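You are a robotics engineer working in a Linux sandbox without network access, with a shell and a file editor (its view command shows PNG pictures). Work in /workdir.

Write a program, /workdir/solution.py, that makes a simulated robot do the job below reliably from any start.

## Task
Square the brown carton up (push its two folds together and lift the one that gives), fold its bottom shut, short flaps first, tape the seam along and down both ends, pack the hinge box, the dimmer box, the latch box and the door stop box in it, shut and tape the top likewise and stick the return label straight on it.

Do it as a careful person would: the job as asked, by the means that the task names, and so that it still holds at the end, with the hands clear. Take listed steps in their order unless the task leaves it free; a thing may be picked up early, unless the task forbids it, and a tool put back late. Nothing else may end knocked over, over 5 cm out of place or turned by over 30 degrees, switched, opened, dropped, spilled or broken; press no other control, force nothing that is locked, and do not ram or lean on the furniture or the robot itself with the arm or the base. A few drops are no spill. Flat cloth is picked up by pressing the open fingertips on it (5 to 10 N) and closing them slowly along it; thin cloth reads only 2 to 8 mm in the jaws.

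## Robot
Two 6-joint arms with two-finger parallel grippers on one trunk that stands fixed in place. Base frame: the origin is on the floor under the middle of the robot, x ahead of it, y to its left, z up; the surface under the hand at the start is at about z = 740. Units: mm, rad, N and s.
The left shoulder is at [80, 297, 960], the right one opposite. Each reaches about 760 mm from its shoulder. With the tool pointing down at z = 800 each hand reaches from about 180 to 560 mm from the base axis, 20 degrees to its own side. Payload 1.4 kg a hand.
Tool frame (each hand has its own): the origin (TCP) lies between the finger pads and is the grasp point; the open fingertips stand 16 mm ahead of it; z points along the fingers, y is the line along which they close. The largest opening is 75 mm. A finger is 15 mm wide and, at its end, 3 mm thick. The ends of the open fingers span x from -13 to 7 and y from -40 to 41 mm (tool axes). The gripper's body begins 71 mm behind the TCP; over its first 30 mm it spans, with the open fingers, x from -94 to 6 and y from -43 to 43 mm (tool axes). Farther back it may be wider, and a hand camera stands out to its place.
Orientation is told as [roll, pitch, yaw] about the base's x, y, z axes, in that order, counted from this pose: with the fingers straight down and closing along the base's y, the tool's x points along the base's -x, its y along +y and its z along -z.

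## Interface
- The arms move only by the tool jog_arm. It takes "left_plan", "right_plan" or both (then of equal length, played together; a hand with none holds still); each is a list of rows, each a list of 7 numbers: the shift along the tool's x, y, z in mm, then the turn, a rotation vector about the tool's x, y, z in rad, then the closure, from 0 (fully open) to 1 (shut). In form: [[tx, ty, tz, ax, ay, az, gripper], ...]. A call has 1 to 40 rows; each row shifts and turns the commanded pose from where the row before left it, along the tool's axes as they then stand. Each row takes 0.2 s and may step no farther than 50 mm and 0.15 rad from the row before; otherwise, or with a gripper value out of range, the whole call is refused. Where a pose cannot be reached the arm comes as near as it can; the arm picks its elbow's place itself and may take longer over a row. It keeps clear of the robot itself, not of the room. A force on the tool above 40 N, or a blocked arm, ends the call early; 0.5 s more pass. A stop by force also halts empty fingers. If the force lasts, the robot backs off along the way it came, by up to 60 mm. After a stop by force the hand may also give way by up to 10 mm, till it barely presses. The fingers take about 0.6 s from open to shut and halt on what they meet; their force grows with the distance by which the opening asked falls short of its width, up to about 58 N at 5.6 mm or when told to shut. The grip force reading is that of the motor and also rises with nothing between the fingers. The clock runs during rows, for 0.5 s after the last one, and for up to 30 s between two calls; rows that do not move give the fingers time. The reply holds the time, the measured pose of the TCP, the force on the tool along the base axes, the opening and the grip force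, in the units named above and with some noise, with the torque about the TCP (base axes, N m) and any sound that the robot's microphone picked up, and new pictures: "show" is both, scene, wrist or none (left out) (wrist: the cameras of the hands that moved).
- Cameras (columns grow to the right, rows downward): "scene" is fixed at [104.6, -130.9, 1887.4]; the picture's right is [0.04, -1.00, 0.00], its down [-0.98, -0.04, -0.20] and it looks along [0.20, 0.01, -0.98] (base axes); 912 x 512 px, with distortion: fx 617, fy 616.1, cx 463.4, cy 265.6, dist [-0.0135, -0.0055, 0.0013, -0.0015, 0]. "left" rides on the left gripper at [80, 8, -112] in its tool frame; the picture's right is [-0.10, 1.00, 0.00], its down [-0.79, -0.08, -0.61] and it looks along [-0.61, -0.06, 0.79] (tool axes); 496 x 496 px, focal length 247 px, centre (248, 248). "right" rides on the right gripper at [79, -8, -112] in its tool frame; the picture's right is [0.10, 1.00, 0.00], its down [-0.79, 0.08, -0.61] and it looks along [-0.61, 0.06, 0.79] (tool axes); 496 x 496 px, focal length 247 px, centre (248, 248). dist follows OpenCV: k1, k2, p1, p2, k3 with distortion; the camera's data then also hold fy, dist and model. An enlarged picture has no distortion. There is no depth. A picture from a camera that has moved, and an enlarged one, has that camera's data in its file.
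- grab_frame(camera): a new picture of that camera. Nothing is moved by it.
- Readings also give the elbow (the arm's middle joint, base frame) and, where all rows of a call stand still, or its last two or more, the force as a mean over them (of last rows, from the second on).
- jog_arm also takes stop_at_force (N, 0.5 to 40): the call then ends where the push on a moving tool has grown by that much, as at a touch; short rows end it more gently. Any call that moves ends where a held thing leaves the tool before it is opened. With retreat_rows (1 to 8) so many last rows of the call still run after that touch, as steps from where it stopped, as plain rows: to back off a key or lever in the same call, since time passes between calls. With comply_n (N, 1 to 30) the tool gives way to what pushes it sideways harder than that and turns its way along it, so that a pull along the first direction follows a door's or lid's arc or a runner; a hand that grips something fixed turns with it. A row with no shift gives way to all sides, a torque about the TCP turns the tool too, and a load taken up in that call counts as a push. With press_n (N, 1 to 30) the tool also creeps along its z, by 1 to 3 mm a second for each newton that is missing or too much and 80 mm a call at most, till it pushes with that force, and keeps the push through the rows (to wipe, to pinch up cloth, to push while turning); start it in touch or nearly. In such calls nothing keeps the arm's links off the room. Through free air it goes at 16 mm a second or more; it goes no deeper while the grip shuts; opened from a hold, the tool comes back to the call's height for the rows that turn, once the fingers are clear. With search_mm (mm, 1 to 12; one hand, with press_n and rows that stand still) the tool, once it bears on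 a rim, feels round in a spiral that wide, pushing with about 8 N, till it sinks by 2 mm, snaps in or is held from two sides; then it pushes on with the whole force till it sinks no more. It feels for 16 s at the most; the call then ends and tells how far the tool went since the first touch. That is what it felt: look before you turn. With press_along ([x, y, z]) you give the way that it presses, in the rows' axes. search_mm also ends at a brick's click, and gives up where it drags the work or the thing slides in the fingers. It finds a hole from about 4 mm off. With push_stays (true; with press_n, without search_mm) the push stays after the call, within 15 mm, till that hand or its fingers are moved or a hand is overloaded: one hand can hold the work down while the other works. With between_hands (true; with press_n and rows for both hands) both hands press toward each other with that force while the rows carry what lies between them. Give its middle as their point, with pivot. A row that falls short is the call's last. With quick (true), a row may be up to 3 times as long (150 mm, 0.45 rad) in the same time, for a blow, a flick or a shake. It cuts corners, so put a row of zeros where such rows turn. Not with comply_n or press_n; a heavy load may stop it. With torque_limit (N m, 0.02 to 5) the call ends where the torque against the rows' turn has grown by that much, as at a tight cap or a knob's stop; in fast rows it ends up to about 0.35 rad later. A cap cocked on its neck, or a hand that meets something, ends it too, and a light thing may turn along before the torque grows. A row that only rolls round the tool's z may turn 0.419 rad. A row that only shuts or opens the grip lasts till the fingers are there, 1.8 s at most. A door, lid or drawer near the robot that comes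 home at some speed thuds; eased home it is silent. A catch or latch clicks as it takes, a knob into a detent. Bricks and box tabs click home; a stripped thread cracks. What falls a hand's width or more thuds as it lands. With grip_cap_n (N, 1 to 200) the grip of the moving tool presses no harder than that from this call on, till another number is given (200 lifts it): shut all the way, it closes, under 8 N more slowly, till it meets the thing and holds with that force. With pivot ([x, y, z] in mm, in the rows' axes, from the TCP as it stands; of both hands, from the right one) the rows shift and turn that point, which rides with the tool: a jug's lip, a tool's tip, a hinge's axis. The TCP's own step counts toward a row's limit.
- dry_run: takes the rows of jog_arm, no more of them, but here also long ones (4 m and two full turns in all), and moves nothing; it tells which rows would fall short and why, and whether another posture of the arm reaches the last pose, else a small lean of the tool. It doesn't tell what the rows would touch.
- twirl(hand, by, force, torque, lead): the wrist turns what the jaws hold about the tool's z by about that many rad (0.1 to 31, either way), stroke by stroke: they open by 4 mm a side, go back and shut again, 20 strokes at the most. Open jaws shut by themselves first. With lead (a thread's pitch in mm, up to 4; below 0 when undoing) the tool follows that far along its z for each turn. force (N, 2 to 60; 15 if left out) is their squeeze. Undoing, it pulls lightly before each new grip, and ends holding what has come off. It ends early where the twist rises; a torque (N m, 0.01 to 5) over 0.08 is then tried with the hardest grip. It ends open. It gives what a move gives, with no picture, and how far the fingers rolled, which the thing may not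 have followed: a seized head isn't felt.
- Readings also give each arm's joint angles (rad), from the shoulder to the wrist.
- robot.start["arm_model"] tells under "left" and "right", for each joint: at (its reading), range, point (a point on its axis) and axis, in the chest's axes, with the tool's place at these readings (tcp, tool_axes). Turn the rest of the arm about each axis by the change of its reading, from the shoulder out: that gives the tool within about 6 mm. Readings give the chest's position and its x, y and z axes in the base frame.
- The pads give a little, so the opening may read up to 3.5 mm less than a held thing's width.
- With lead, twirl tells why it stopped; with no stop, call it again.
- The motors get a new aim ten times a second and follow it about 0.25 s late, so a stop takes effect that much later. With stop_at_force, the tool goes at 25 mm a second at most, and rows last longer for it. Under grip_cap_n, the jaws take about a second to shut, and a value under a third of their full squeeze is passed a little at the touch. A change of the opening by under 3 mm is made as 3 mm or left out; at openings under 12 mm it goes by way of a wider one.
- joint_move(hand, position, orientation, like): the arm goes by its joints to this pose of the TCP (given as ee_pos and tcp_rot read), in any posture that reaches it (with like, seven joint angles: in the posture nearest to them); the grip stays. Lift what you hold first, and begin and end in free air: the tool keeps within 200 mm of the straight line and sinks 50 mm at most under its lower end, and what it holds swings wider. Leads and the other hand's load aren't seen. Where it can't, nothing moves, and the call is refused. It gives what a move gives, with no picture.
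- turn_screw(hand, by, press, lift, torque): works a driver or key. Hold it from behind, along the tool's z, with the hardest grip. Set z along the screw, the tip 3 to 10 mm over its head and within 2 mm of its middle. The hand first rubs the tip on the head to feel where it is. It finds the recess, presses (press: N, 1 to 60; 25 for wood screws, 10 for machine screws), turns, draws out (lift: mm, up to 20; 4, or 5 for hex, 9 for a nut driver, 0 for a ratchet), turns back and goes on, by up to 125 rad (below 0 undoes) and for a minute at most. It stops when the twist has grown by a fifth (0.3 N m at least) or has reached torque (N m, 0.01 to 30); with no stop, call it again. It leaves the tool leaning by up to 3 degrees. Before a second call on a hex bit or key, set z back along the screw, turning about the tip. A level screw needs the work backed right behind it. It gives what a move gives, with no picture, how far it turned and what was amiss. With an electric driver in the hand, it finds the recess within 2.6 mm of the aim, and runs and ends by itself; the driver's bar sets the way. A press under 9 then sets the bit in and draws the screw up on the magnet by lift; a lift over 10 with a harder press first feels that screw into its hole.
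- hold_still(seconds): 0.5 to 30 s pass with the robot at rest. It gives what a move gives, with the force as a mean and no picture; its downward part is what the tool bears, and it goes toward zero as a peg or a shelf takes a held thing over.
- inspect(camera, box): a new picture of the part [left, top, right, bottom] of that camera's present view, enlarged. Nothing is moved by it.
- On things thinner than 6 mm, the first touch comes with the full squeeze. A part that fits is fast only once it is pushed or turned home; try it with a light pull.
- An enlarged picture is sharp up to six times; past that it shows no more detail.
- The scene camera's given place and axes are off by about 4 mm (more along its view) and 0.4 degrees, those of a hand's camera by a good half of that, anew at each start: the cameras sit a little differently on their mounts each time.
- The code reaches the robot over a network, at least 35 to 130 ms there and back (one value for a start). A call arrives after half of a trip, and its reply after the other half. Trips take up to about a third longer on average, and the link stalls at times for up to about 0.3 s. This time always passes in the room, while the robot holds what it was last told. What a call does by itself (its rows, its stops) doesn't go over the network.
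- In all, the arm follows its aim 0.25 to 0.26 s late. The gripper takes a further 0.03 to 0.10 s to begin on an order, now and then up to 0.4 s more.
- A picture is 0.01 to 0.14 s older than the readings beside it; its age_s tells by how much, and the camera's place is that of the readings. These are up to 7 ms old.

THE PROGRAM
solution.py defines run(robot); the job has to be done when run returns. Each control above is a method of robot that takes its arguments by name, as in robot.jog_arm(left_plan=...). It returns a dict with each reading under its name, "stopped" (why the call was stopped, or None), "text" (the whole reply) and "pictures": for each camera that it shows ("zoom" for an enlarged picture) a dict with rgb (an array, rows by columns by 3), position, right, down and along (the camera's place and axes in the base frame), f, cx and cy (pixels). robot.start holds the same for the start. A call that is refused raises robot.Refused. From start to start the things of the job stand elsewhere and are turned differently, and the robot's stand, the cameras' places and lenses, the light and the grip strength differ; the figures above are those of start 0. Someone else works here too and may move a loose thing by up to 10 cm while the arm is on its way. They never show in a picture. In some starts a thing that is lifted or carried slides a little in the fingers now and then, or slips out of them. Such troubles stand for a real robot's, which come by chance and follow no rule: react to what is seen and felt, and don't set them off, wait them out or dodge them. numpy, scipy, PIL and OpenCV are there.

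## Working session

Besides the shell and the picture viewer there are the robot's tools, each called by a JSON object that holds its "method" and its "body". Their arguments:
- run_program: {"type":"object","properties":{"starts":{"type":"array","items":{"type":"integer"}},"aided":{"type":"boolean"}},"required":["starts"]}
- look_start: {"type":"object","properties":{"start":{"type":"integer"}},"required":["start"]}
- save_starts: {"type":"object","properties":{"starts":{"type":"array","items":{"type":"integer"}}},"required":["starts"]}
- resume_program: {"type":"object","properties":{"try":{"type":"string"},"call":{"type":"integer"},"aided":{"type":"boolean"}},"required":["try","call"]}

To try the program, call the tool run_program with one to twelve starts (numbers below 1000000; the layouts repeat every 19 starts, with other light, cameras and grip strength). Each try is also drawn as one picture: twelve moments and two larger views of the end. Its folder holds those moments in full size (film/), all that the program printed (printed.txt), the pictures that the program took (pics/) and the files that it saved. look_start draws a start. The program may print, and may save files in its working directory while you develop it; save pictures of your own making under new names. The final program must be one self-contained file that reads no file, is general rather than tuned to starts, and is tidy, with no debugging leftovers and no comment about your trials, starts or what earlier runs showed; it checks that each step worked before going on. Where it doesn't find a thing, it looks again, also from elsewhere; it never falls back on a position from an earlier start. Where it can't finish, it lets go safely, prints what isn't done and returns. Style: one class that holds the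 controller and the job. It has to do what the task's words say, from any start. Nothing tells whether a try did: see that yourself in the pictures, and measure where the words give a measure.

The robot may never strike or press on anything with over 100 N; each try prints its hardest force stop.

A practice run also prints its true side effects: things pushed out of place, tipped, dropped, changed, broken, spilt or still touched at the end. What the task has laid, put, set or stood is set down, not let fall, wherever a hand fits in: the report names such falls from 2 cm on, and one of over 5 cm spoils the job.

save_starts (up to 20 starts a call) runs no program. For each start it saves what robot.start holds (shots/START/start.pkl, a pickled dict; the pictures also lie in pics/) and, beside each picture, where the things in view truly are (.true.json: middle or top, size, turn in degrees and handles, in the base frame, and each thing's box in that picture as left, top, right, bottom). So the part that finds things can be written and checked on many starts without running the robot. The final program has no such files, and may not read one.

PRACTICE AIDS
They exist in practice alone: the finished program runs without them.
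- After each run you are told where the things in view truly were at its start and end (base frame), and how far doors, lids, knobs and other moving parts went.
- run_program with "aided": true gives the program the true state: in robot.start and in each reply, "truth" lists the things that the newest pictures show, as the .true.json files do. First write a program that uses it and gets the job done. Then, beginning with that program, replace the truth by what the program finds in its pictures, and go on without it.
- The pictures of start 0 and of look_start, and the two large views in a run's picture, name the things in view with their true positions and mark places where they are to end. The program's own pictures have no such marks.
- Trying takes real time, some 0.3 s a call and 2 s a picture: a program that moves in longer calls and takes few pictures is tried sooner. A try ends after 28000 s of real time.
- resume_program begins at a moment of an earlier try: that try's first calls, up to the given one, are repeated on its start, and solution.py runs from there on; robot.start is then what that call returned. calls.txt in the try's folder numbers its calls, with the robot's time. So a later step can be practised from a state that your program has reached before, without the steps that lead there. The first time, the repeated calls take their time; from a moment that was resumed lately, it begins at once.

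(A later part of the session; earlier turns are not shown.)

View /tmp/m.png

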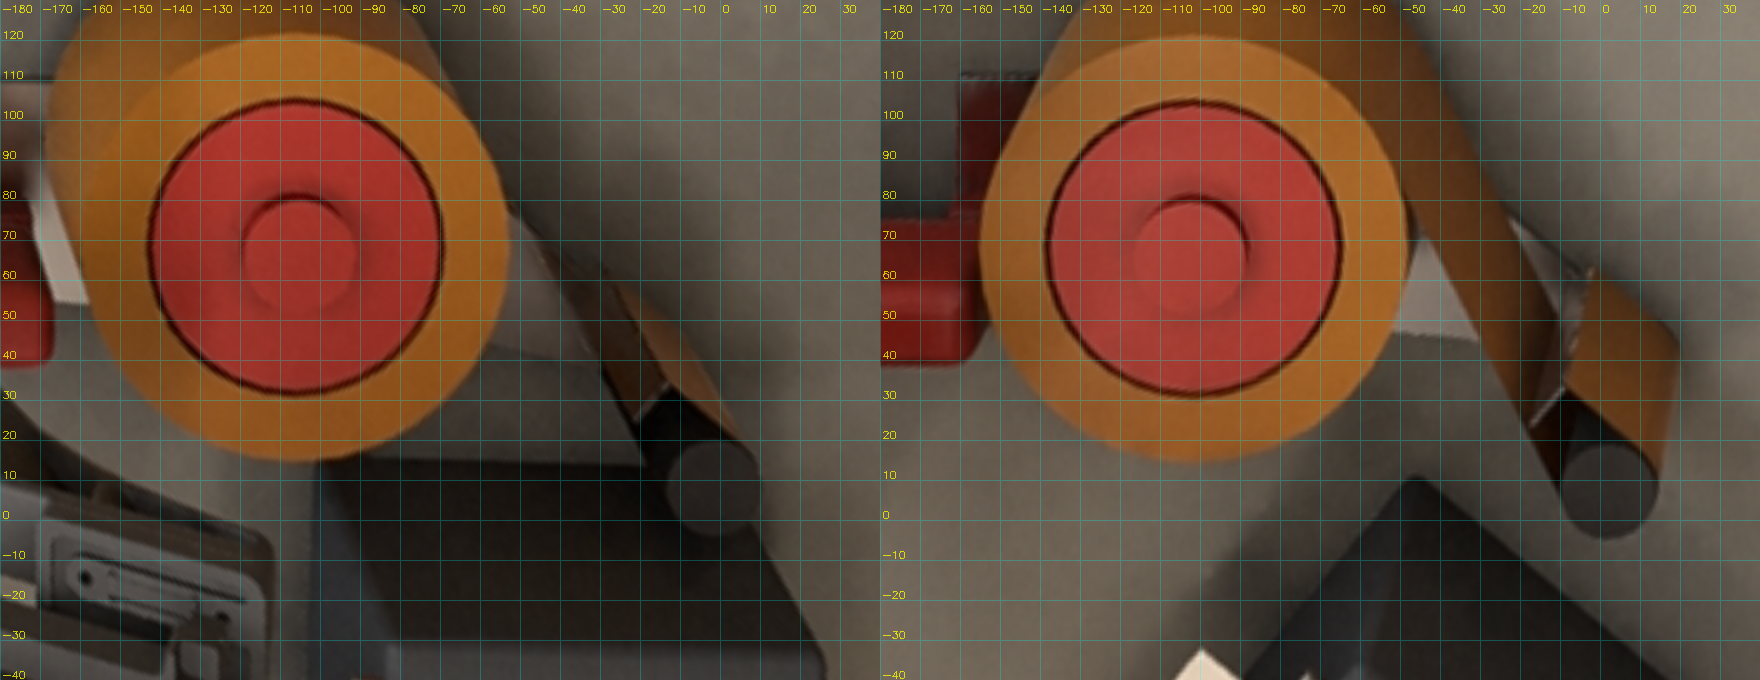

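```bash
cd /workdir && ls && wc -l src/* dev/*.py && cat src/00_geometry.py src/05_space.py
```

```text
dev
pics
runs
shots
solution.py
src
start0
   178 src/00_geometry.py
   141 src/05_space.py
   158 src/07_vision.py
   178 src/10_motion.py
   131 src/12_planning.py
   129 src/20_calibration.py
    32 src/22_seeing.py
    46 src/28_layout.py
    88 src/30_squaring.py
    75 src/40_turning.py
   147 src/45_folding.py
   111 src/50_taping.py
   121 src/60_packing.py
    48 src/70_label.py
    10 dev/b.py
    37 dev/ba.py
    22 dev/ba2.py
    33 dev/ba3.py
    75 dev/base.py
    10 dev/e1.py
     7 dev/e10.py
     4 dev/e11.py
    21 dev/e12.py
    10 dev/e13.py
    20 dev/e14.py
    29 dev/e15.py
    16 dev/e16.py
    25 dev/e17.py
    16 dev/e18.py
    22 dev/e2.py
    17 dev/e3.py
    11 dev/e4.py
    21 dev/e5.py
    31 dev/e6.py
    27 dev/e7.py
    45 dev/e8.py
     9 dev/e9.py
     8 dev/ft.py
    91 dev/harness.py
    68 dev/kin.py
    54 dev/lib.py
    25 dev/mock.py
    13 dev/mont.py
    44 dev/tools.py
    47 dev/x_aided.py
    49 dev/x_common.py
    27 dev/x_flow.py
  2527 total
import re
from itertools import product

import cv2
import numpy as np
from scipy import sparse
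from scipy.optimize import least_squares
from scipy.spatial.distance import cdist
from scipy.spatial.transform import Rotation

HANDS = ("left", "right")
SIDE = {"left": 1, "right": -1}
OTHER = {"left": "right", "right": "left"}
DOWN = np.diag([-1.0, 1.0, -1.0])
UP = np.array([0.0, 0.0, 1.0])
LIMITS = np.array([[-2.58309, 3.01942], [-1.53589, 2.05949], [0.03491, 3.05433],
                   [-1.53589, 1.53589], [0.03491, 3.10669], [-2.05949, 2.05949]])
STIFFNESS = np.array([80.0, 80.0, 80.0, 10.5, 10.5, 10.0])  # N m / rad
TABLE = 740.0


def vec(*v):
    return np.array(v[0] if len(v) == 1 else v, float)


def unit(v):
    v = np.asarray(v, float)
    return v / np.linalg.norm(v, axis=-1, keepdims=True)


def norm(v):
    return np.linalg.norm(v, axis=-1)


def rot(v):
    """Rotation matrix of a rotation vector."""
    return cv2.Rodrigues(np.asarray(v, float))[0]


def log(R):
    return Rotation.from_matrix(R).as_rotvec()


def rx(deg):
    return rot([np.radians(deg), 0, 0])


def ry(deg):
    return rot([0, np.radians(deg), 0])


def rz(deg):
    return rot([0, 0, np.radians(deg)])


def sin(deg):
    return np.sin(np.radians(deg))


def cos(deg):
    return np.cos(np.radians(deg))


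def heading(v):
    return np.degrees(np.arctan2(v[1], v[0]))


def wrap(deg, period=360.0):
    return (deg + period / 2) % period - period / 2


def ramp(value, low, high):
    return np.clip((value - low) / (high - low), 0, 1)


def axes(z, x=None, y=None):
    """Tool axes with z as given and x (or y) as near as can be to the one given."""
    z = unit(z)
    if x is None:
        x = np.cross(y, z)
    x = unit(vec(x) - z * np.dot(x, z))
    return np.column_stack([x, np.cross(z, x), z])


def pointing(bearing, dip, roll=0.0):
    """Tool axes with the fingers toward a bearing, dipped below the level and rolled (0: camera underneath)."""
    return rz(bearing) @ ry(dip - 90) @ DOWN @ rz(roll)


class Pose:
    """A rigid placement: origin p and axes R. As a hand's goal it may hold a push (force, and torque about p)."""

    def __init__(self, p=(0, 0, 0), R=np.eye(3), push=np.zeros(6)):
        self.p, self.R, self.push = vec(p), vec(R), push

    def __call__(self, *points):
        return vec(*points) @ self.R.T + self.p

    def __matmul__(self, other):
        return Pose(self(other.p), self.R @ other.R)

    def __add__(self, shift):
        return Pose(self.p + vec(shift), self.R, self.push)

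    def __sub__(self, shift):
        return self + -vec(shift)

    def inv(self):
        return Pose(-self.R.T @ self.p, self.R.T)

    def ahead(self, mm):
        return Pose(self(0, 0, mm), self.R)

    def pushing(self, force, point=None):
        lever = np.zeros(3) if point is None else (vec(point) - self.p) / 1000
        return Pose(self.p, self.R, np.r_[force, np.cross(lever, force)])

    def toward(self, other, t):
        return Pose(self.p + t * (other.p - self.p), self.R @ rot(t * log(self.R.T @ other.R)),
                    self.push + t * (other.push - self.push))

    def yaw(self):
        return heading(self.R[:, 0])


def tip_at(point, R):
    """The tool's pose with its fingertips at a point."""
    return Pose(point, R).ahead(-16)


def forward(hand, q):
    """The tool's pose at these joint angles."""
    s = SIDE[hand]
    fore = q[1] + q[2] - np.pi / 2
    pitch = fore + q[3]
    r = 20 + 264 * np.sin(q[1]) + 245 * np.cos(fore) + 60 * np.sin(fore) + 74 * np.cos(pitch)
    z = 264 * np.cos(q[1]) - 245 * np.sin(fore) + 60 * np.cos(fore) - 74 * np.sin(pitch)
    base = rot([0, 0, -s * q[0]])
    R = base @ rot([0, pitch - np.pi / 2, 0]) @ rot([s * (q[4] - np.pi / 2), 0, 0]) @ DOWN @ rot([0, 0, -s * q[5]])
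    return Pose(vec(60, 300 * s, 960) + base @ vec(r, 0, z) + R @ vec(44, 0, 166.25), R)


def inverse(hand, pose):
    """Joint angles for a tool pose, and the least room to a limit in degrees (below 0: out of reach)."""
    s = SIDE[hand]
    d = pose(-44, 0, -166.25) - vec(60, 300 * s, 960)
    azimuth = np.arctan2(d[1], d[0])
    local = rot([0, 0, -azimuth]) @ pose.R
    pitch = np.arctan2(-local[2, 2], local[0, 2])
    pitch += 2 * np.pi * (pitch < -2.0)
    lean = np.arcsin(np.clip(local[1, 2], -1, 1))
    u, v = np.hypot(d[0], d[1]) - 20 - 74 * np.cos(pitch), d[2] + 74 * np.sin(pitch)
    upper, fore, span = 264.0, np.hypot(245, 60), np.hypot(u, v)
    bend = np.arccos(np.clip((span ** 2 - upper ** 2 - fore ** 2) / (2 * upper * fore), -1, 1))
    shoulder = np.arctan2(u, v) - np.arctan2(fore * np.sin(bend), upper + fore * np.cos(bend))
    elbow = bend + np.arctan2(60, 245)
    rest = (rot([0, pitch - np.pi / 2, 0]) @ rot([lean, 0, 0]) @ DOWN).T @ local
    q = vec(-s * azimuth, shoulder, elbow, pitch - shoulder - elbow + np.pi / 2, np.pi / 2 + s * lean,
            -s * np.arctan2(rest[1, 0], rest[0, 0]))
    room = np.degrees(np.minimum(q - LIMITS[:, 0], LIMITS[:, 1] - q)).min()
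    return q, min(room, upper + fore - span)


def jacobian(hand, q):
    """Tool speed (m) and spin for each joint's speed."""
    a = forward(hand, q)
    columns = []
    for step in np.eye(6) * 1e-5:
        b = forward(hand, q + step)
        spin = b.R @ a.R.T
        columns.append(np.r_[(b.p - a.p) / 1000, spin[2, 1], spin[0, 2], spin[1, 0]] / 1e-5)
    return np.column_stack(columns)


class Failed(Exception):
    """A step of the job could not be done."""



class Block:
    """A box-shaped body: the pose of its middle, its size and, if it is to be known by that, its colour."""

    def __init__(self, pose, size, colour=""):
        self.pose, self.size, self.colour = pose, vec(size), colour

    def corners(self):
        return self.pose(vec(list(product((-0.5, 0.5), repeat=3))) * self.size)

    def balls(self, radius=8.0, step=22.0):
        """Balls that fill it."""
        radius = min(radius, self.size.min() / 2)
        grid = product(*[np.linspace(radius - s / 2, s / 2 - radius, int(np.ceil((s - 2 * radius) / step)) + 1) for s in self.size])
        return placed(self.pose, vec([(*point, radius) for point in grid]))


def chain(a, b, count):
    """Balls (x, y, z, radius) in a row."""
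    return np.linspace(a, b, count)


FINGER = np.vstack([chain((4, 1.5, 13, 3), (3, 3, -6, 4), 4), chain((-5, 1.5, 13, 3), (-17, 3, -6, 4), 4),
                    chain((1, 5, -16, 6), (-3, 11, -50, 11), 4), chain((-28, 5, -16, 6), (-84, 11, -52, 11), 6),
                    chain((-18, 8, -32, 9), (-44, 11, -50, 11), 2)])
PALM = np.vstack([chain((-80, y, -76, 19), (0, y, -76, 19), 4) for y in (-28, 0, 28)]
                 + [chain((-44, 0, -108, 31), (-44, 0, -166, 34), 3), chain((0, 0, -122, 9), (66, 0, -122, 9), 5),
                    [(89, 0, -122, 23)]])


def placed(pose, balls):
    return np.c_[pose(balls[:, :3]), balls[:, 3]]


def arm_balls(hand, q, opening, held=None):
    """Balls that cover the fingers, the hand, the arm and what it holds."""
    tool = forward(hand, q)
    finger = FINGER + (0, opening / 2, 0, 0)
    out, up = vec(np.cos(q[0]), -SIDE[hand] * np.sin(q[0]), 0), vec(0, 0, 1)
    fore = q[1] + q[2] - np.pi / 2
    along, over = [(out * np.cos(a) - up * np.sin(a)) for a in (fore + q[3], fore + q[3] - np.pi / 2)]
    shoulder = vec(60, 300 * SIDE[hand], 960) + 20 * out
    elbow = shoulder + 264 * (out * np.sin(q[1]) + up * np.cos(q[1]))
    wrist = tool(-44, 0, -166.25)
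    joint = wrist - 74 * along
    return np.vstack([placed(tool, np.vstack([finger, finger * (1, -1, 1, 1), PALM] + ([] if held is None else [held]))),
                      [np.r_[wrist + 50 * over, 42], np.r_[wrist - 40 * along + 35 * over, 32]],
                      chain(np.r_[joint, 42], np.r_[joint - 245 * (out * np.cos(fore) - up * np.sin(fore)), 44], 6),
                      chain(np.r_[elbow, 52], np.r_[0.5 * (elbow + shoulder), 46], 3)])


def distance(balls, blocks):
    """The least gap between balls and blocks."""
    if not blocks:
        return 999.0
    local = (balls[None, :, :3] - vec([b.pose.p for b in blocks])[:, None]) @ vec([b.pose.R for b in blocks])
    beyond = np.abs(local) - vec([b.size for b in blocks])[:, None] / 2
    return (norm(np.maximum(beyond, 0)) + np.minimum(beyond.max(2), 0) - balls[:, 3]).min()


def ball_distance(a, b):
    return (cdist(a[:, :3], b[:, :3]) - a[:, 3:] - b[:, 3]).min()


def spot_at(x, y, yaw):
    """A place on the table."""
    return Pose((x, y, TABLE), rz(yaw))


class Carton:
    """The carton on a spot of the table, standing with its middle at some height or (without one) lying with its upper
    end toward the robot. It is square at 90 degrees. Its own axes: x across, y along the seam, z toward the upper end.
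    Walls and flaps are counted +y, -y (short), +x, -x (long); a flap's angle tells how far it is folded in."""

    WIDTH, LENGTH, BOARD, FLAP, SHORT, LONG = 174.0, 243.2, 3.5, 85.0, 47.0, 50.5
    HALF = vec(WIDTH + BOARD, LENGTH + BOARD, 2 * LONG + BOARD) / 2
    ON_FLAPS, ON_BOTTOM = LONG + FLAP, HALF[2]

    def __init__(self, spot, height=None, square=90.0, upper=(0, 0, 0, 0), lower=(0, 0, 0, 0)):
        self.spot, self.height, self.square, self.upper, self.lower = spot, height, square, vec(upper), vec(lower)
        if height is None:
            self.pose = spot @ Pose(vec(0, -self.WIDTH * cos(square), self.BOARD + self.WIDTH * sin(square)) / 2, ry(-90))
        else:
            self.pose = spot + height * UP

    def moved(self, spot, square=None):
        return Carton(spot, self.height, square or self.square, self.upper, self.lower)

    def wall(self, k):
        """The pose of a wall's middle (x outward), its width and half its height."""
        side = 1 - 2 * (k % 2)
        if k < 2:
            return self.pose @ Pose((0, side * self.LENGTH / 2, 0), rz(self.square - 90 + side * 90)), self.WIDTH, self.SHORT
        middle = side * self.WIDTH / 2 * vec(sin(self.square), -cos(self.square), 0)
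        return self.pose @ Pose(middle, rz(90 - side * 90)), self.LENGTH, self.LONG

    def flap(self, k, end=1, angle=None):
        """The pose of a flap's hinge: x out of its outer face, z from the hinge to its edge."""
        wall, _, half = self.wall(k)
        angle = (self.upper if end > 0 else self.lower)[k] if angle is None else angle
        return wall @ Pose((0, 0, end * half), rx(90 - 90 * end) @ ry(-angle))

    def blocks(self):
        """The four walls, the upper flaps and the lower flaps."""
        walls = [self.wall(k) for k in range(4)]
        return ([Block(pose, (self.BOARD, width, 2 * half), "card") for pose, width, half in walls]
                + [Block(self.flap(k, end).ahead(self.FLAP / 2), (self.BOARD, 160 if k < 2 else 240, self.FLAP), "card")
                   for end in (1, -1) for k in range(4)])


BOXES = {"hinge box": ((95, 52, 28), "blue"), "dimmer box": ((100, 54, 38), "green"), "latch box": ((90, 45, 32), "red"),
         "door stop box": ((85, 50, 34), "yellow")}


class Gun:
    """The tape gun. Its frame lies in the roller: x away from the handle, y to the roll's side, z up when it lies."""

    WEIGHT, MIDDLE, ROLLER, HEIGHT = 3.4, vec(-125, 45, 0), 12.0, TABLE + 29
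    FOREHAND = Pose((-205, 34, -3), ry(-25) @ DOWN)
    BACKHAND = Pose((-184, 34, -3), ry(-15) @ rz(180) @ DOWN)
    BALLS = np.vstack([chain((-280, 34, 0, 16), (-176, 34, 0, 16), 6), chain((0, 0, -16, 13), (0, 0, 16, 13), 3), [(-35, 20, 0, 27)],
                       [(-107 + 27 * cos(a), 60 + 27 * sin(a), 0, 29) for a in range(0, 360, 60)]])

    @staticmethod
    def blocks(place):
        return [Block(place @ Pose(middle), size) for middle, size in
                (((-230, 34, 0), (128, 24, 30)), ((-107, 60, 0), (104, 104, 58)), ((-22, 10, 0), (68, 44, 54)))]

    @staticmethod
    def parts(place):
        """The handle, the roll and its hub, as they look."""
        return [Block(place @ Pose((-230, 34, 0)), (128, 24, 30), "red")] + [
            Block(place @ Pose((-107, 60, 0), rz(turn)), (across, across * 0.158, height), colour)
            for across, height, colour in ((103, 48, "tape"), (68, 52, "red")) for turn in range(0, 180, 18)]

    @staticmethod
    def upright(tilt):
        """Its axes when it is drawn along +y with the handle leaning ahead."""
        return rx(-tilt) @ vec((0, 0, -1), (0, -1, 0), (-1, 0, 0))
```

```bash
cd /workdir && cat src/07_vision.py src/10_motion.py
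```

```text
COLOURS = {"card": (30, 20, 0.21), "tape": (31, 12, 0.55), "red": (0, 16, 0.3), "yellow": (50, 11, 0.4), "green": (130, 45, 0.16),
           "blue": (220, 30, 0.25)}  # hue, its spread and least saturation, with the table's grey for white


def cast(origin, rays, blocks):
    """How far each ray runs to each block (9999 where it misses)."""
    R, half = vec([b.pose.R for b in blocks]), vec([b.size for b in blocks])[:, None] / 2
    start, pace = (origin - vec([b.pose.p for b in blocks]))[:, None] @ R, 1 / (rays @ R + 1e-12)
    enter, leave = (-start * pace - half * abs(pace)).max(2), (-start * pace + half * abs(pace)).min(2)
    return np.where((enter < leave) & (enter > 0), enter, 9999)


def edge_points(parts):
    """Points along the edges of blocks: each one's block, its place in the block's axes and the edge's axis."""
    step = max(b.size.max() for b in parts) / 14
    found = []
    for n, axis in product(range(len(parts)), range(3)):
        count = round(parts[n].size[axis] / step)
        found += [np.r_[n, np.roll(((i + 0.5) / count - 0.5, a, b), axis) * parts[n].size, np.eye(3)[axis]]
                  for i, a, b in product(range(count), (-0.5, 0.5), (-0.5, 0.5))]
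    found = vec(found)
    return found[:, 0].astype(int), found[:, 1:4], found[:, 4:]


class View:
    """A picture with the place and lens of its camera."""

    def __init__(self, name, picture):
        self.name, self.rgb = name, picture["rgb"]
        R = np.column_stack([picture[k] for k in ("right", "down", "along")])
        self.told = self.pose = Pose(picture["position"], Rotation.from_matrix(R).as_matrix())
        self.f = vec(picture["f"], picture.get("fy") or picture["f"])
        self.c = vec(picture["cx"], picture["cy"])
        self.dist = None if picture.get("dist") is None else vec(picture["dist"])
        self.size = vec(self.rgb.shape[1], self.rgb.shape[0])
        self.hands = self.balls = self.grey = self.grid = self.arm_depth = self.depth = None
        self.maps = {}

    def project(self, points):
        """Pixels (from the picture's corner) of points; those behind the camera land far outside."""
        d = (np.asarray(points, float) - self.pose.p) @ self.pose.R
        depth = np.maximum(d[..., 2], 1e-3)
        x, y = np.clip(d[..., 0] / depth, -50, 50), np.clip(d[..., 1] / depth, -50, 50)
        if self.dist is not None:
            k1, k2, p1, p2, k3 = self.dist
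            r2 = np.minimum(x * x + y * y, 2.0)
            k = 1 + r2 * (k1 + r2 * (k2 + r2 * k3))
            x, y = x * k + 2 * p1 * x * y + p2 * (r2 + 2 * x * x), y * k + p1 * (r2 + 2 * y * y) + 2 * p2 * x * y
        return np.stack([x, y], -1) * self.f + self.c

    def rays(self, pixels):
        """Unit rays through pixels, in the camera's axes."""
        xy = (np.atleast_2d(pixels) - self.c) / self.f
        if self.dist is not None:
            xy = cv2.undistortPoints(xy[:, None], np.eye(3), self.dist)[:, 0]
        return unit(np.c_[xy, np.ones(len(xy))])

    def inside(self, pixels, border=2):
        return ((pixels > border) & (pixels < self.size - border)).all(-1)

    def sample(self, pixels, image):
        uv = (pixels * image.shape[1] / self.size[0] - 0.5).astype(np.float32)
        return cv2.remap(image, uv[..., 0], uv[..., 1], cv2.INTER_LINEAR, borderMode=cv2.BORDER_REPLICATE)

    def screen(self, blocks):
        """Note how far the camera sees in each direction before the arms or these blocks are in the way."""
        if self.arm_depth is None:
            columns, rows = np.int32(self.size * 112 / self.size[1])
            self.grid = self.rays((np.mgrid[:rows, :columns][::-1].reshape(2, -1).T + 0.5) * self.size / (columns, rows)) @ self.pose.R.T
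            balls = self.balls - np.r_[self.pose.p, -2]
            balls = balls[norm(balls[:, :3]) > balls[:, 3] + 25]
            ahead = self.grid @ balls[:, :3].T
            hit = ahead > np.sqrt(norm(balls[:, :3]) ** 2 - balls[:, 3] ** 2)
            self.arm_depth = np.where(hit, ahead - balls[:, 3], 9999).min(1).reshape(rows, columns)
        depth = np.minimum(self.arm_depth, cast(self.pose.p, self.grid, blocks).min(0).reshape(self.arm_depth.shape))
        self.depth = cv2.erode(np.float32(depth), np.ones((3, 3)))
        return self

    def sees(self, points):
        """The pixels of points (rows by columns of them), and which of them are in sight."""
        pixels = self.project(points)
        return pixels, self.inside(pixels) & (self.sample(pixels, self.depth) > norm(points - self.pose.p) - 8)

    def likeness(self, colour):
        """How much each pixel is of a colour, from 0 to 1. Print that the colour surrounds counts with it."""
        if colour not in self.maps:
            hue, depth, light = cv2.split(cv2.cvtColor(np.float32(cv2.GaussianBlur(self.rgb, (0, 0), 0.7) / self.grey), cv2.COLOR_RGB2HSV))
            if colour == "white":
                like = ramp(light, 1.2, 1.6) * ramp(depth, 0.28, 0.14)
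            else:
                middle, spread, least = COLOURS[colour]
                like = ramp(depth, least - 0.08, least + 0.08) * ramp(abs(wrap(hue - middle)), 1.2 * spread, 0.8 * spread) * ramp(light, 0.1, 0.22)
            like = np.float32(like)
            if colour not in ("card", "tape"):
                patches = cv2.findContours(np.uint8(like > 0.5), cv2.RETR_EXTERNAL, cv2.CHAIN_APPROX_SIMPLE)[0]
                filled = np.zeros_like(like)
                for patch in patches:
                    cv2.fillPoly(filled, [patch if colour == "white" else cv2.convexHull(patch)], 1)
                like = np.maximum(like, cv2.erode(filled, np.ones((3, 3))))
            self.maps[colour] = like
        return self.maps[colour]

    def outline(self, parts, edges, reach):
        """Hold the outline of coloured blocks against the picture. For each edge point on it: the point's number, the way
        outward, how far that way the colour ends (mm), how clearly it does, and how much colour lies within the point."""
        owner, local, along = edges
        R, middle = vec([b.pose.R for b in parts])[owner], vec([b.pose.p for b in parts])[owner]
        points = np.einsum("nij,nj->ni", R, local) + middle
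        facing = (np.einsum("nji,nj->ni", R, self.pose.p - points) * local > 0) & (along == 0)
        k = np.flatnonzero((facing.sum(1) == 1) & self.sees(points[None])[1][0])
        out = unit(np.cross(np.einsum("nij,nj->ni", R[k], along[k]), points[k] - self.pose.p))
        out *= np.sign(np.sum(out * (points[k] - middle[k]), 1))[:, None]
        colours = np.array([b.colour for b in parts] + [""])
        first = [np.vstack([cast(self.pose.p, unit(points[k] + mm * out - self.pose.p), parts), np.full(len(k), 9000)]).argmin(0) for mm in (-0.3, 3, 11)]
        own = colours[owner[k]]
        keep = (own != "") & (colours[first[0]] == own) & (colours[first[1]] != own) & (colours[first[2]] != own)
        k, out, own = k[keep], out[keep], own[keep]
        if not len(k):
            return k, out, *np.zeros((3, 0))
        steps = np.linspace(-1, 1, 20) * (reach + 2 * norm(points[k] - self.pose.p) / self.f[0])[:, None]
        pixels, seen = self.sees(points[k, None] + steps[..., None] * out[:, None])
        like = sum((own == colour)[:, None] * self.sample(pixels, self.likeness(colour)) for colour in set(own))
        gain = np.cumsum(seen * (like - 0.5), 1)
        top = gain[:, :-1].max(1)
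        belief = np.exp(3 * (gain[:, :-1] - top[:, None]))
        end = np.sum(belief * (steps[:, 1:] + steps[:, :-1]), 1) / belief.sum(1) / 2
        return k, out, end, ramp(np.minimum(top, top - gain[:, -1]), 0.2, 1.5), like[:, :5].mean(1)


def fit(views, model, seeds, spread, reaches=(30, 30, 20, 14, 9, 6, 4, 3)):
    """Fit a model (numbers to coloured blocks) to pictures. Gives the numbers that fit best, from the best of the seeds,
    and the share of the model's outline that the pictures bear out."""
    edges = edge_points(model(vec(seeds[0])))

    def places(x):
        parts = model(x)
        return np.einsum("nij,nj->ni", vec([b.pose.R for b in parts])[edges[0]], edges[1]) + vec([b.pose.p for b in parts])[edges[0]]

    def improve(x, seed, reach):
        parts, points = model(x), places(x)
        slopes = np.stack([places(x + step) - points for step in np.eye(len(x)) * 0.1], -1) * 10
        A, b, borne, total = np.diag(vec(spread) ** -2), (seed - x) / vec(spread) ** 2, 0.0, 0.1
        for view in views:
            k, out, end, clear, filled = view.outline(parts, edges, reach)
            far = norm(points[k] - view.pose.p)
            doubt = 0.8 + far * (0.5 / view.f[0] + (0.0012 if view.name == "scene" else 0.002))
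            trust = clear / (1 + end ** 2 / (doubt ** 2 + reach ** 2 / 3))
            J, weight = np.einsum("ni,nij->nj", out, slopes[k]), trust / doubt ** 2 / 4
            A, b = A + J.T * weight @ J, b + J.T @ (weight * end)
            borne, total = borne + np.sum((trust + filled / 2 - 0.5) / doubt), total + np.sum(1 / doubt)
        return x + np.linalg.solve(A, b), seed, borne / (total + 2)

    tries = [(vec(seed), vec(seed), 0.0) for seed in seeds]
    for n, reach in enumerate(reaches):
        tries = sorted((improve(x, seed, reach) for x, seed, _ in tries), key=lambda t: -t[2])[:max(2, 96 >> n)]
    return tries[0][0], tries[0][2]


class Job:
    """The controller of the two arms and the packing job."""

    def __init__(self, robot):
        self.robot = robot
        self.last = robot.start
        self.offset = {h: np.zeros(6) for h in HANDS}
        self.lens_error = {c: Pose() for c in HANDS + ("scene",)}
        self.scene = View("scene", robot.start["pictures"]["scene"])
        self.lens = {h: View(h, robot.start["pictures"][h]) for h in HANDS}
        self.mount = {h: self.read(h).inv() @ self.lens[h].told for h in HANDS}
        self.sent = {h: self.read(h) for h in HANDS}
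        self.goal = dict(self.sent)
        self.load = {h: None for h in HANDS}
        self.grip = {h: 0.0 for h in HANDS}
        self.held = {h: None for h in HANDS}
        self.extra = {h: np.zeros(3) for h in HANDS}
        self.point = {h: vec(0, 0, 16) for h in HANDS}
        self.things, self.grey = {}, {}
        self.carton = None

    # ---- poses: "read" is what the motors tell, all others are corrected by the joint offsets

    def read(self, hand):
        return Pose(self.last[hand + "_ee_pos"], Rotation.from_euler("xyz", self.last[hand + "_tcp_rot"]).as_matrix() @ DOWN)

    def corrected(self, hand, pose):
        return forward(hand, inverse(hand, pose)[0] + self.offset[hand])

    def at(self, hand):
        return self.corrected(hand, self.read(hand))

    def aim(self, hand):
        return self.goal[hand]

    def give(self, hand, pose):
        """How far the soft joints yield to the pose's push and to the weight in the hand."""
        push = pose.push
        if self.load[hand] is not None:
            weight, middle = self.load[hand]
            push = push + pose.pushing((0, 0, weight), pose(middle)).push
        return jacobian(hand, inverse(hand, pose)[0]).T @ push / STIFFNESS if push.any() else np.zeros(6)

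    def spring(self, hand, point):
        """The arm's stiffness (N/mm, a matrix) at a point that rides with the tool."""
        pose = self.aim(hand)
        J = vec([pose.pushing(f, point).push for f in np.eye(3)]) @ jacobian(hand, inverse(hand, pose)[0])
        return np.linalg.inv(1000 * (J / STIFFNESS) @ J.T + 0.3 * np.eye(3))

    def room(self, hand, pose):
        """Least distance to a joint limit (degrees) or to the end of the reach (mm)."""
        q, room = inverse(hand, pose)
        q = q - self.offset[hand]
        return min(room + 3 * (room > 3), np.degrees(np.minimum(q - LIMITS[:, 0], LIMITS[:, 1] - q)).min())

    def force(self, hand):
        return vec(self.last[hand + "_force"])

    def width(self, hand):
        return float(self.last[hand + "_grip_width"])

    def holds(self, hand, width):
        return abs(self.width(hand) - width) < 5 and self.last[hand + "_grasp_force"] > 4

    # ---- motion

    def row(self, hand, pose, closure):
        """The row that leads from the pose last sent to this one."""
        self.goal[hand], self.grip[hand] = pose, closure
        q = inverse(hand, pose)[0] - self.offset[hand] + self.give(hand, pose)
        step = self.sent[hand].inv() @ forward(hand, np.clip(q, LIMITS[:, 0] + 0.005, LIMITS[:, 1] - 0.005))
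        shift, turn = step.p, log(step.R)
        scale = 1 / max(1.0, norm(shift) / 49.5, norm(turn) / 0.149)
        self.sent[hand] = self.sent[hand] @ Pose(shift * scale, rot(turn * scale))
        return [round(float(v), 6) for v in np.r_[shift * scale, turn * scale, closure]]

    def play(self, plans, **options):
        """Play lists of (pose, closure), one a row. Returns False if the motion was stopped or fell short."""
        count, first = max(len(plan) for plan in plans.values()), 0
        while first < count:
            rows, passed = {hand: [] for hand in plans}, {hand: [] for hand in plans}
            for (hand, plan), i in product(plans.items(), range(first, min(count, first + 40))):
                rows[hand].append(self.row(hand, *plan[min(i, len(plan) - 1)]))
                passed[hand].append((self.sent[hand], self.goal[hand]))
            self.last = self.robot.jog_arm(**{hand + "_plan": rows[hand] for hand in plans}, **options)
            short = dict(re.findall(r"(left|right) hand out of reach[^:]*: row (\d+)", self.last["text"]))
            if not self.last["stopped"] and not short:
                first += 40
                continue
            stopped = self.last["stopped"] or ""
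            pressing = {h: self.goal[h] for h in HANDS if h not in plans and self.goal[h].push.any()}
            for hand in HANDS:
                if stopped or hand in short:
                    self.sent[hand], self.goal[hand] = self.read(hand), self.at(hand)
                elif hand in plans:
                    self.sent[hand], self.goal[hand] = passed[hand][int(short[OTHER[hand]]) - 1]
            if stopped and pressing:
                self.move(**pressing)
            slip = re.search(r"row (\d+).*held thing left", stopped)
            if not slip or any(self.held[hand] is not None for hand in plans):
                return False
            first += max(1, int(slip[1]))  # card that yields between the fingers is no lost load
        return True

    def move(self, left=None, right=None, speed=150.0, spin=35.0, grip=None, rest=0, joints=False, **options):
        """Move through poses on straight lines (or by the joints), at mm/s and degrees/s."""
        ways = {h: w if isinstance(w, list) else [w] for h, w in (("left", left), ("right", right)) if w is not None}
        now = {h: self.aim(h) for h in ways}
        closure = {h: self.grip[h] if grip is None else grip.get(h, self.grip[h]) if isinstance(grip, dict) else grip for h in ways}
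        plans = {h: [] for h in ways}
        for i in range(max(len(w) for w in ways.values())):
            goal = {h: w[min(i, len(w) - 1)] for h, w in ways.items()}
            seconds = 0.0
            for h in ways:
                probe = [self.between(h, now[h], goal[h], t, joints) for t in np.linspace(0, 1, 7 if joints else 2)]
                seconds = max(seconds, norm(goal[h].push[:3] - now[h].push[:3]) / 10)
                for a, b in zip(probe, probe[1:]):
                    part = max(norm(b.p - a.p) / speed, np.degrees(norm(log(a.R.T @ b.R))) / spin)
                    seconds = max(seconds, part * (len(probe) - 1))
            count = max(1, int(np.ceil(seconds / 0.2 - 0.05)))
            for h in ways:
                plans[h] += [(self.between(h, now[h], goal[h], k / count, joints), closure[h]) for k in range(1, count + 1)]
            now = goal
        return self.play({h: plan + plan[-1:] * rest for h, plan in plans.items()}, **options)

    @staticmethod
    def between(hand, a, b, t, joints):
        if not joints:
            return a.toward(b, t)
        pose = forward(hand, (1 - t) * inverse(hand, a)[0] + t * inverse(hand, b)[0])
        return Pose(pose.p, pose.R, a.push + t * (b.push - a.push))

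    def go(self, hand, way, **options):
        return self.move(**{hand: way}, **options)

    def jaws(self, hand, opening, rest=3, **options):
        """Set the opening in mm."""
        return self.go(hand, self.aim(hand), grip=float(np.clip(1 - opening / 75, 0, 1)), rest=rest, **options)

    def settle(self, within=0.8, tries=3, **goals):
        """Move to poses in free air, and take out what the joints' friction leaves over."""
        sent = dict(goals)
        self.move(**sent, speed=60, rest=1)
        for _ in range(tries):
            misses = {h: goals[h].p - self.at(h).p for h in goals}
            if max(norm(m) for m in misses.values()) < within:
                break
            sent = {h: sent[h] + 0.8 * np.clip(misses[h], -8, 8) for h in goals}
            self.move(**sent, speed=60, rest=1)
        return {h: sent[h].p - goals[h].p for h in goals}

    def firm(self, cap=7.0, free=None, **options):
        """One short move in contact. What it falls short by adds to the push of the next, which makes the arms stiff.
        Along a hand's free direction the push stays as given."""
        goals = {h: options.pop(h) for h in HANDS if h in options}
        pushed = {h: Pose(g.p, g.R, g.push + g.pushing(self.extra[h], g(self.point[h])).push) for h, g in goals.items()}
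        done = self.move(**pushed, **{"speed": 60, **options})
        for hand, goal in goals.items():
            point = goal(self.point[hand])
            keep = np.eye(3) - (np.outer(free[hand], free[hand]) if free and hand in free else 0)
            more = keep @ self.spring(hand, point) @ keep @ (point - self.at(hand)(self.point[hand]))
            extra = self.extra[hand] + 0.6 * more
            self.extra[hand] = extra * min(1.0, cap / (norm(extra) + 1e-6))
        return done

    def ease(self, *hands):
        for hand in hands or HANDS:
            self.extra[hand] = np.zeros(3)

    @staticmethod
    def need(condition, trouble):
        if not condition:
            raise Failed(trouble)

    def on_track(self, *hands, within=18.0):
        for hand in hands:
            point = self.point[hand]
            self.need(norm(self.at(hand)(point) - self.aim(hand)(point)) < within, "the %s hand was held back" % hand)
```

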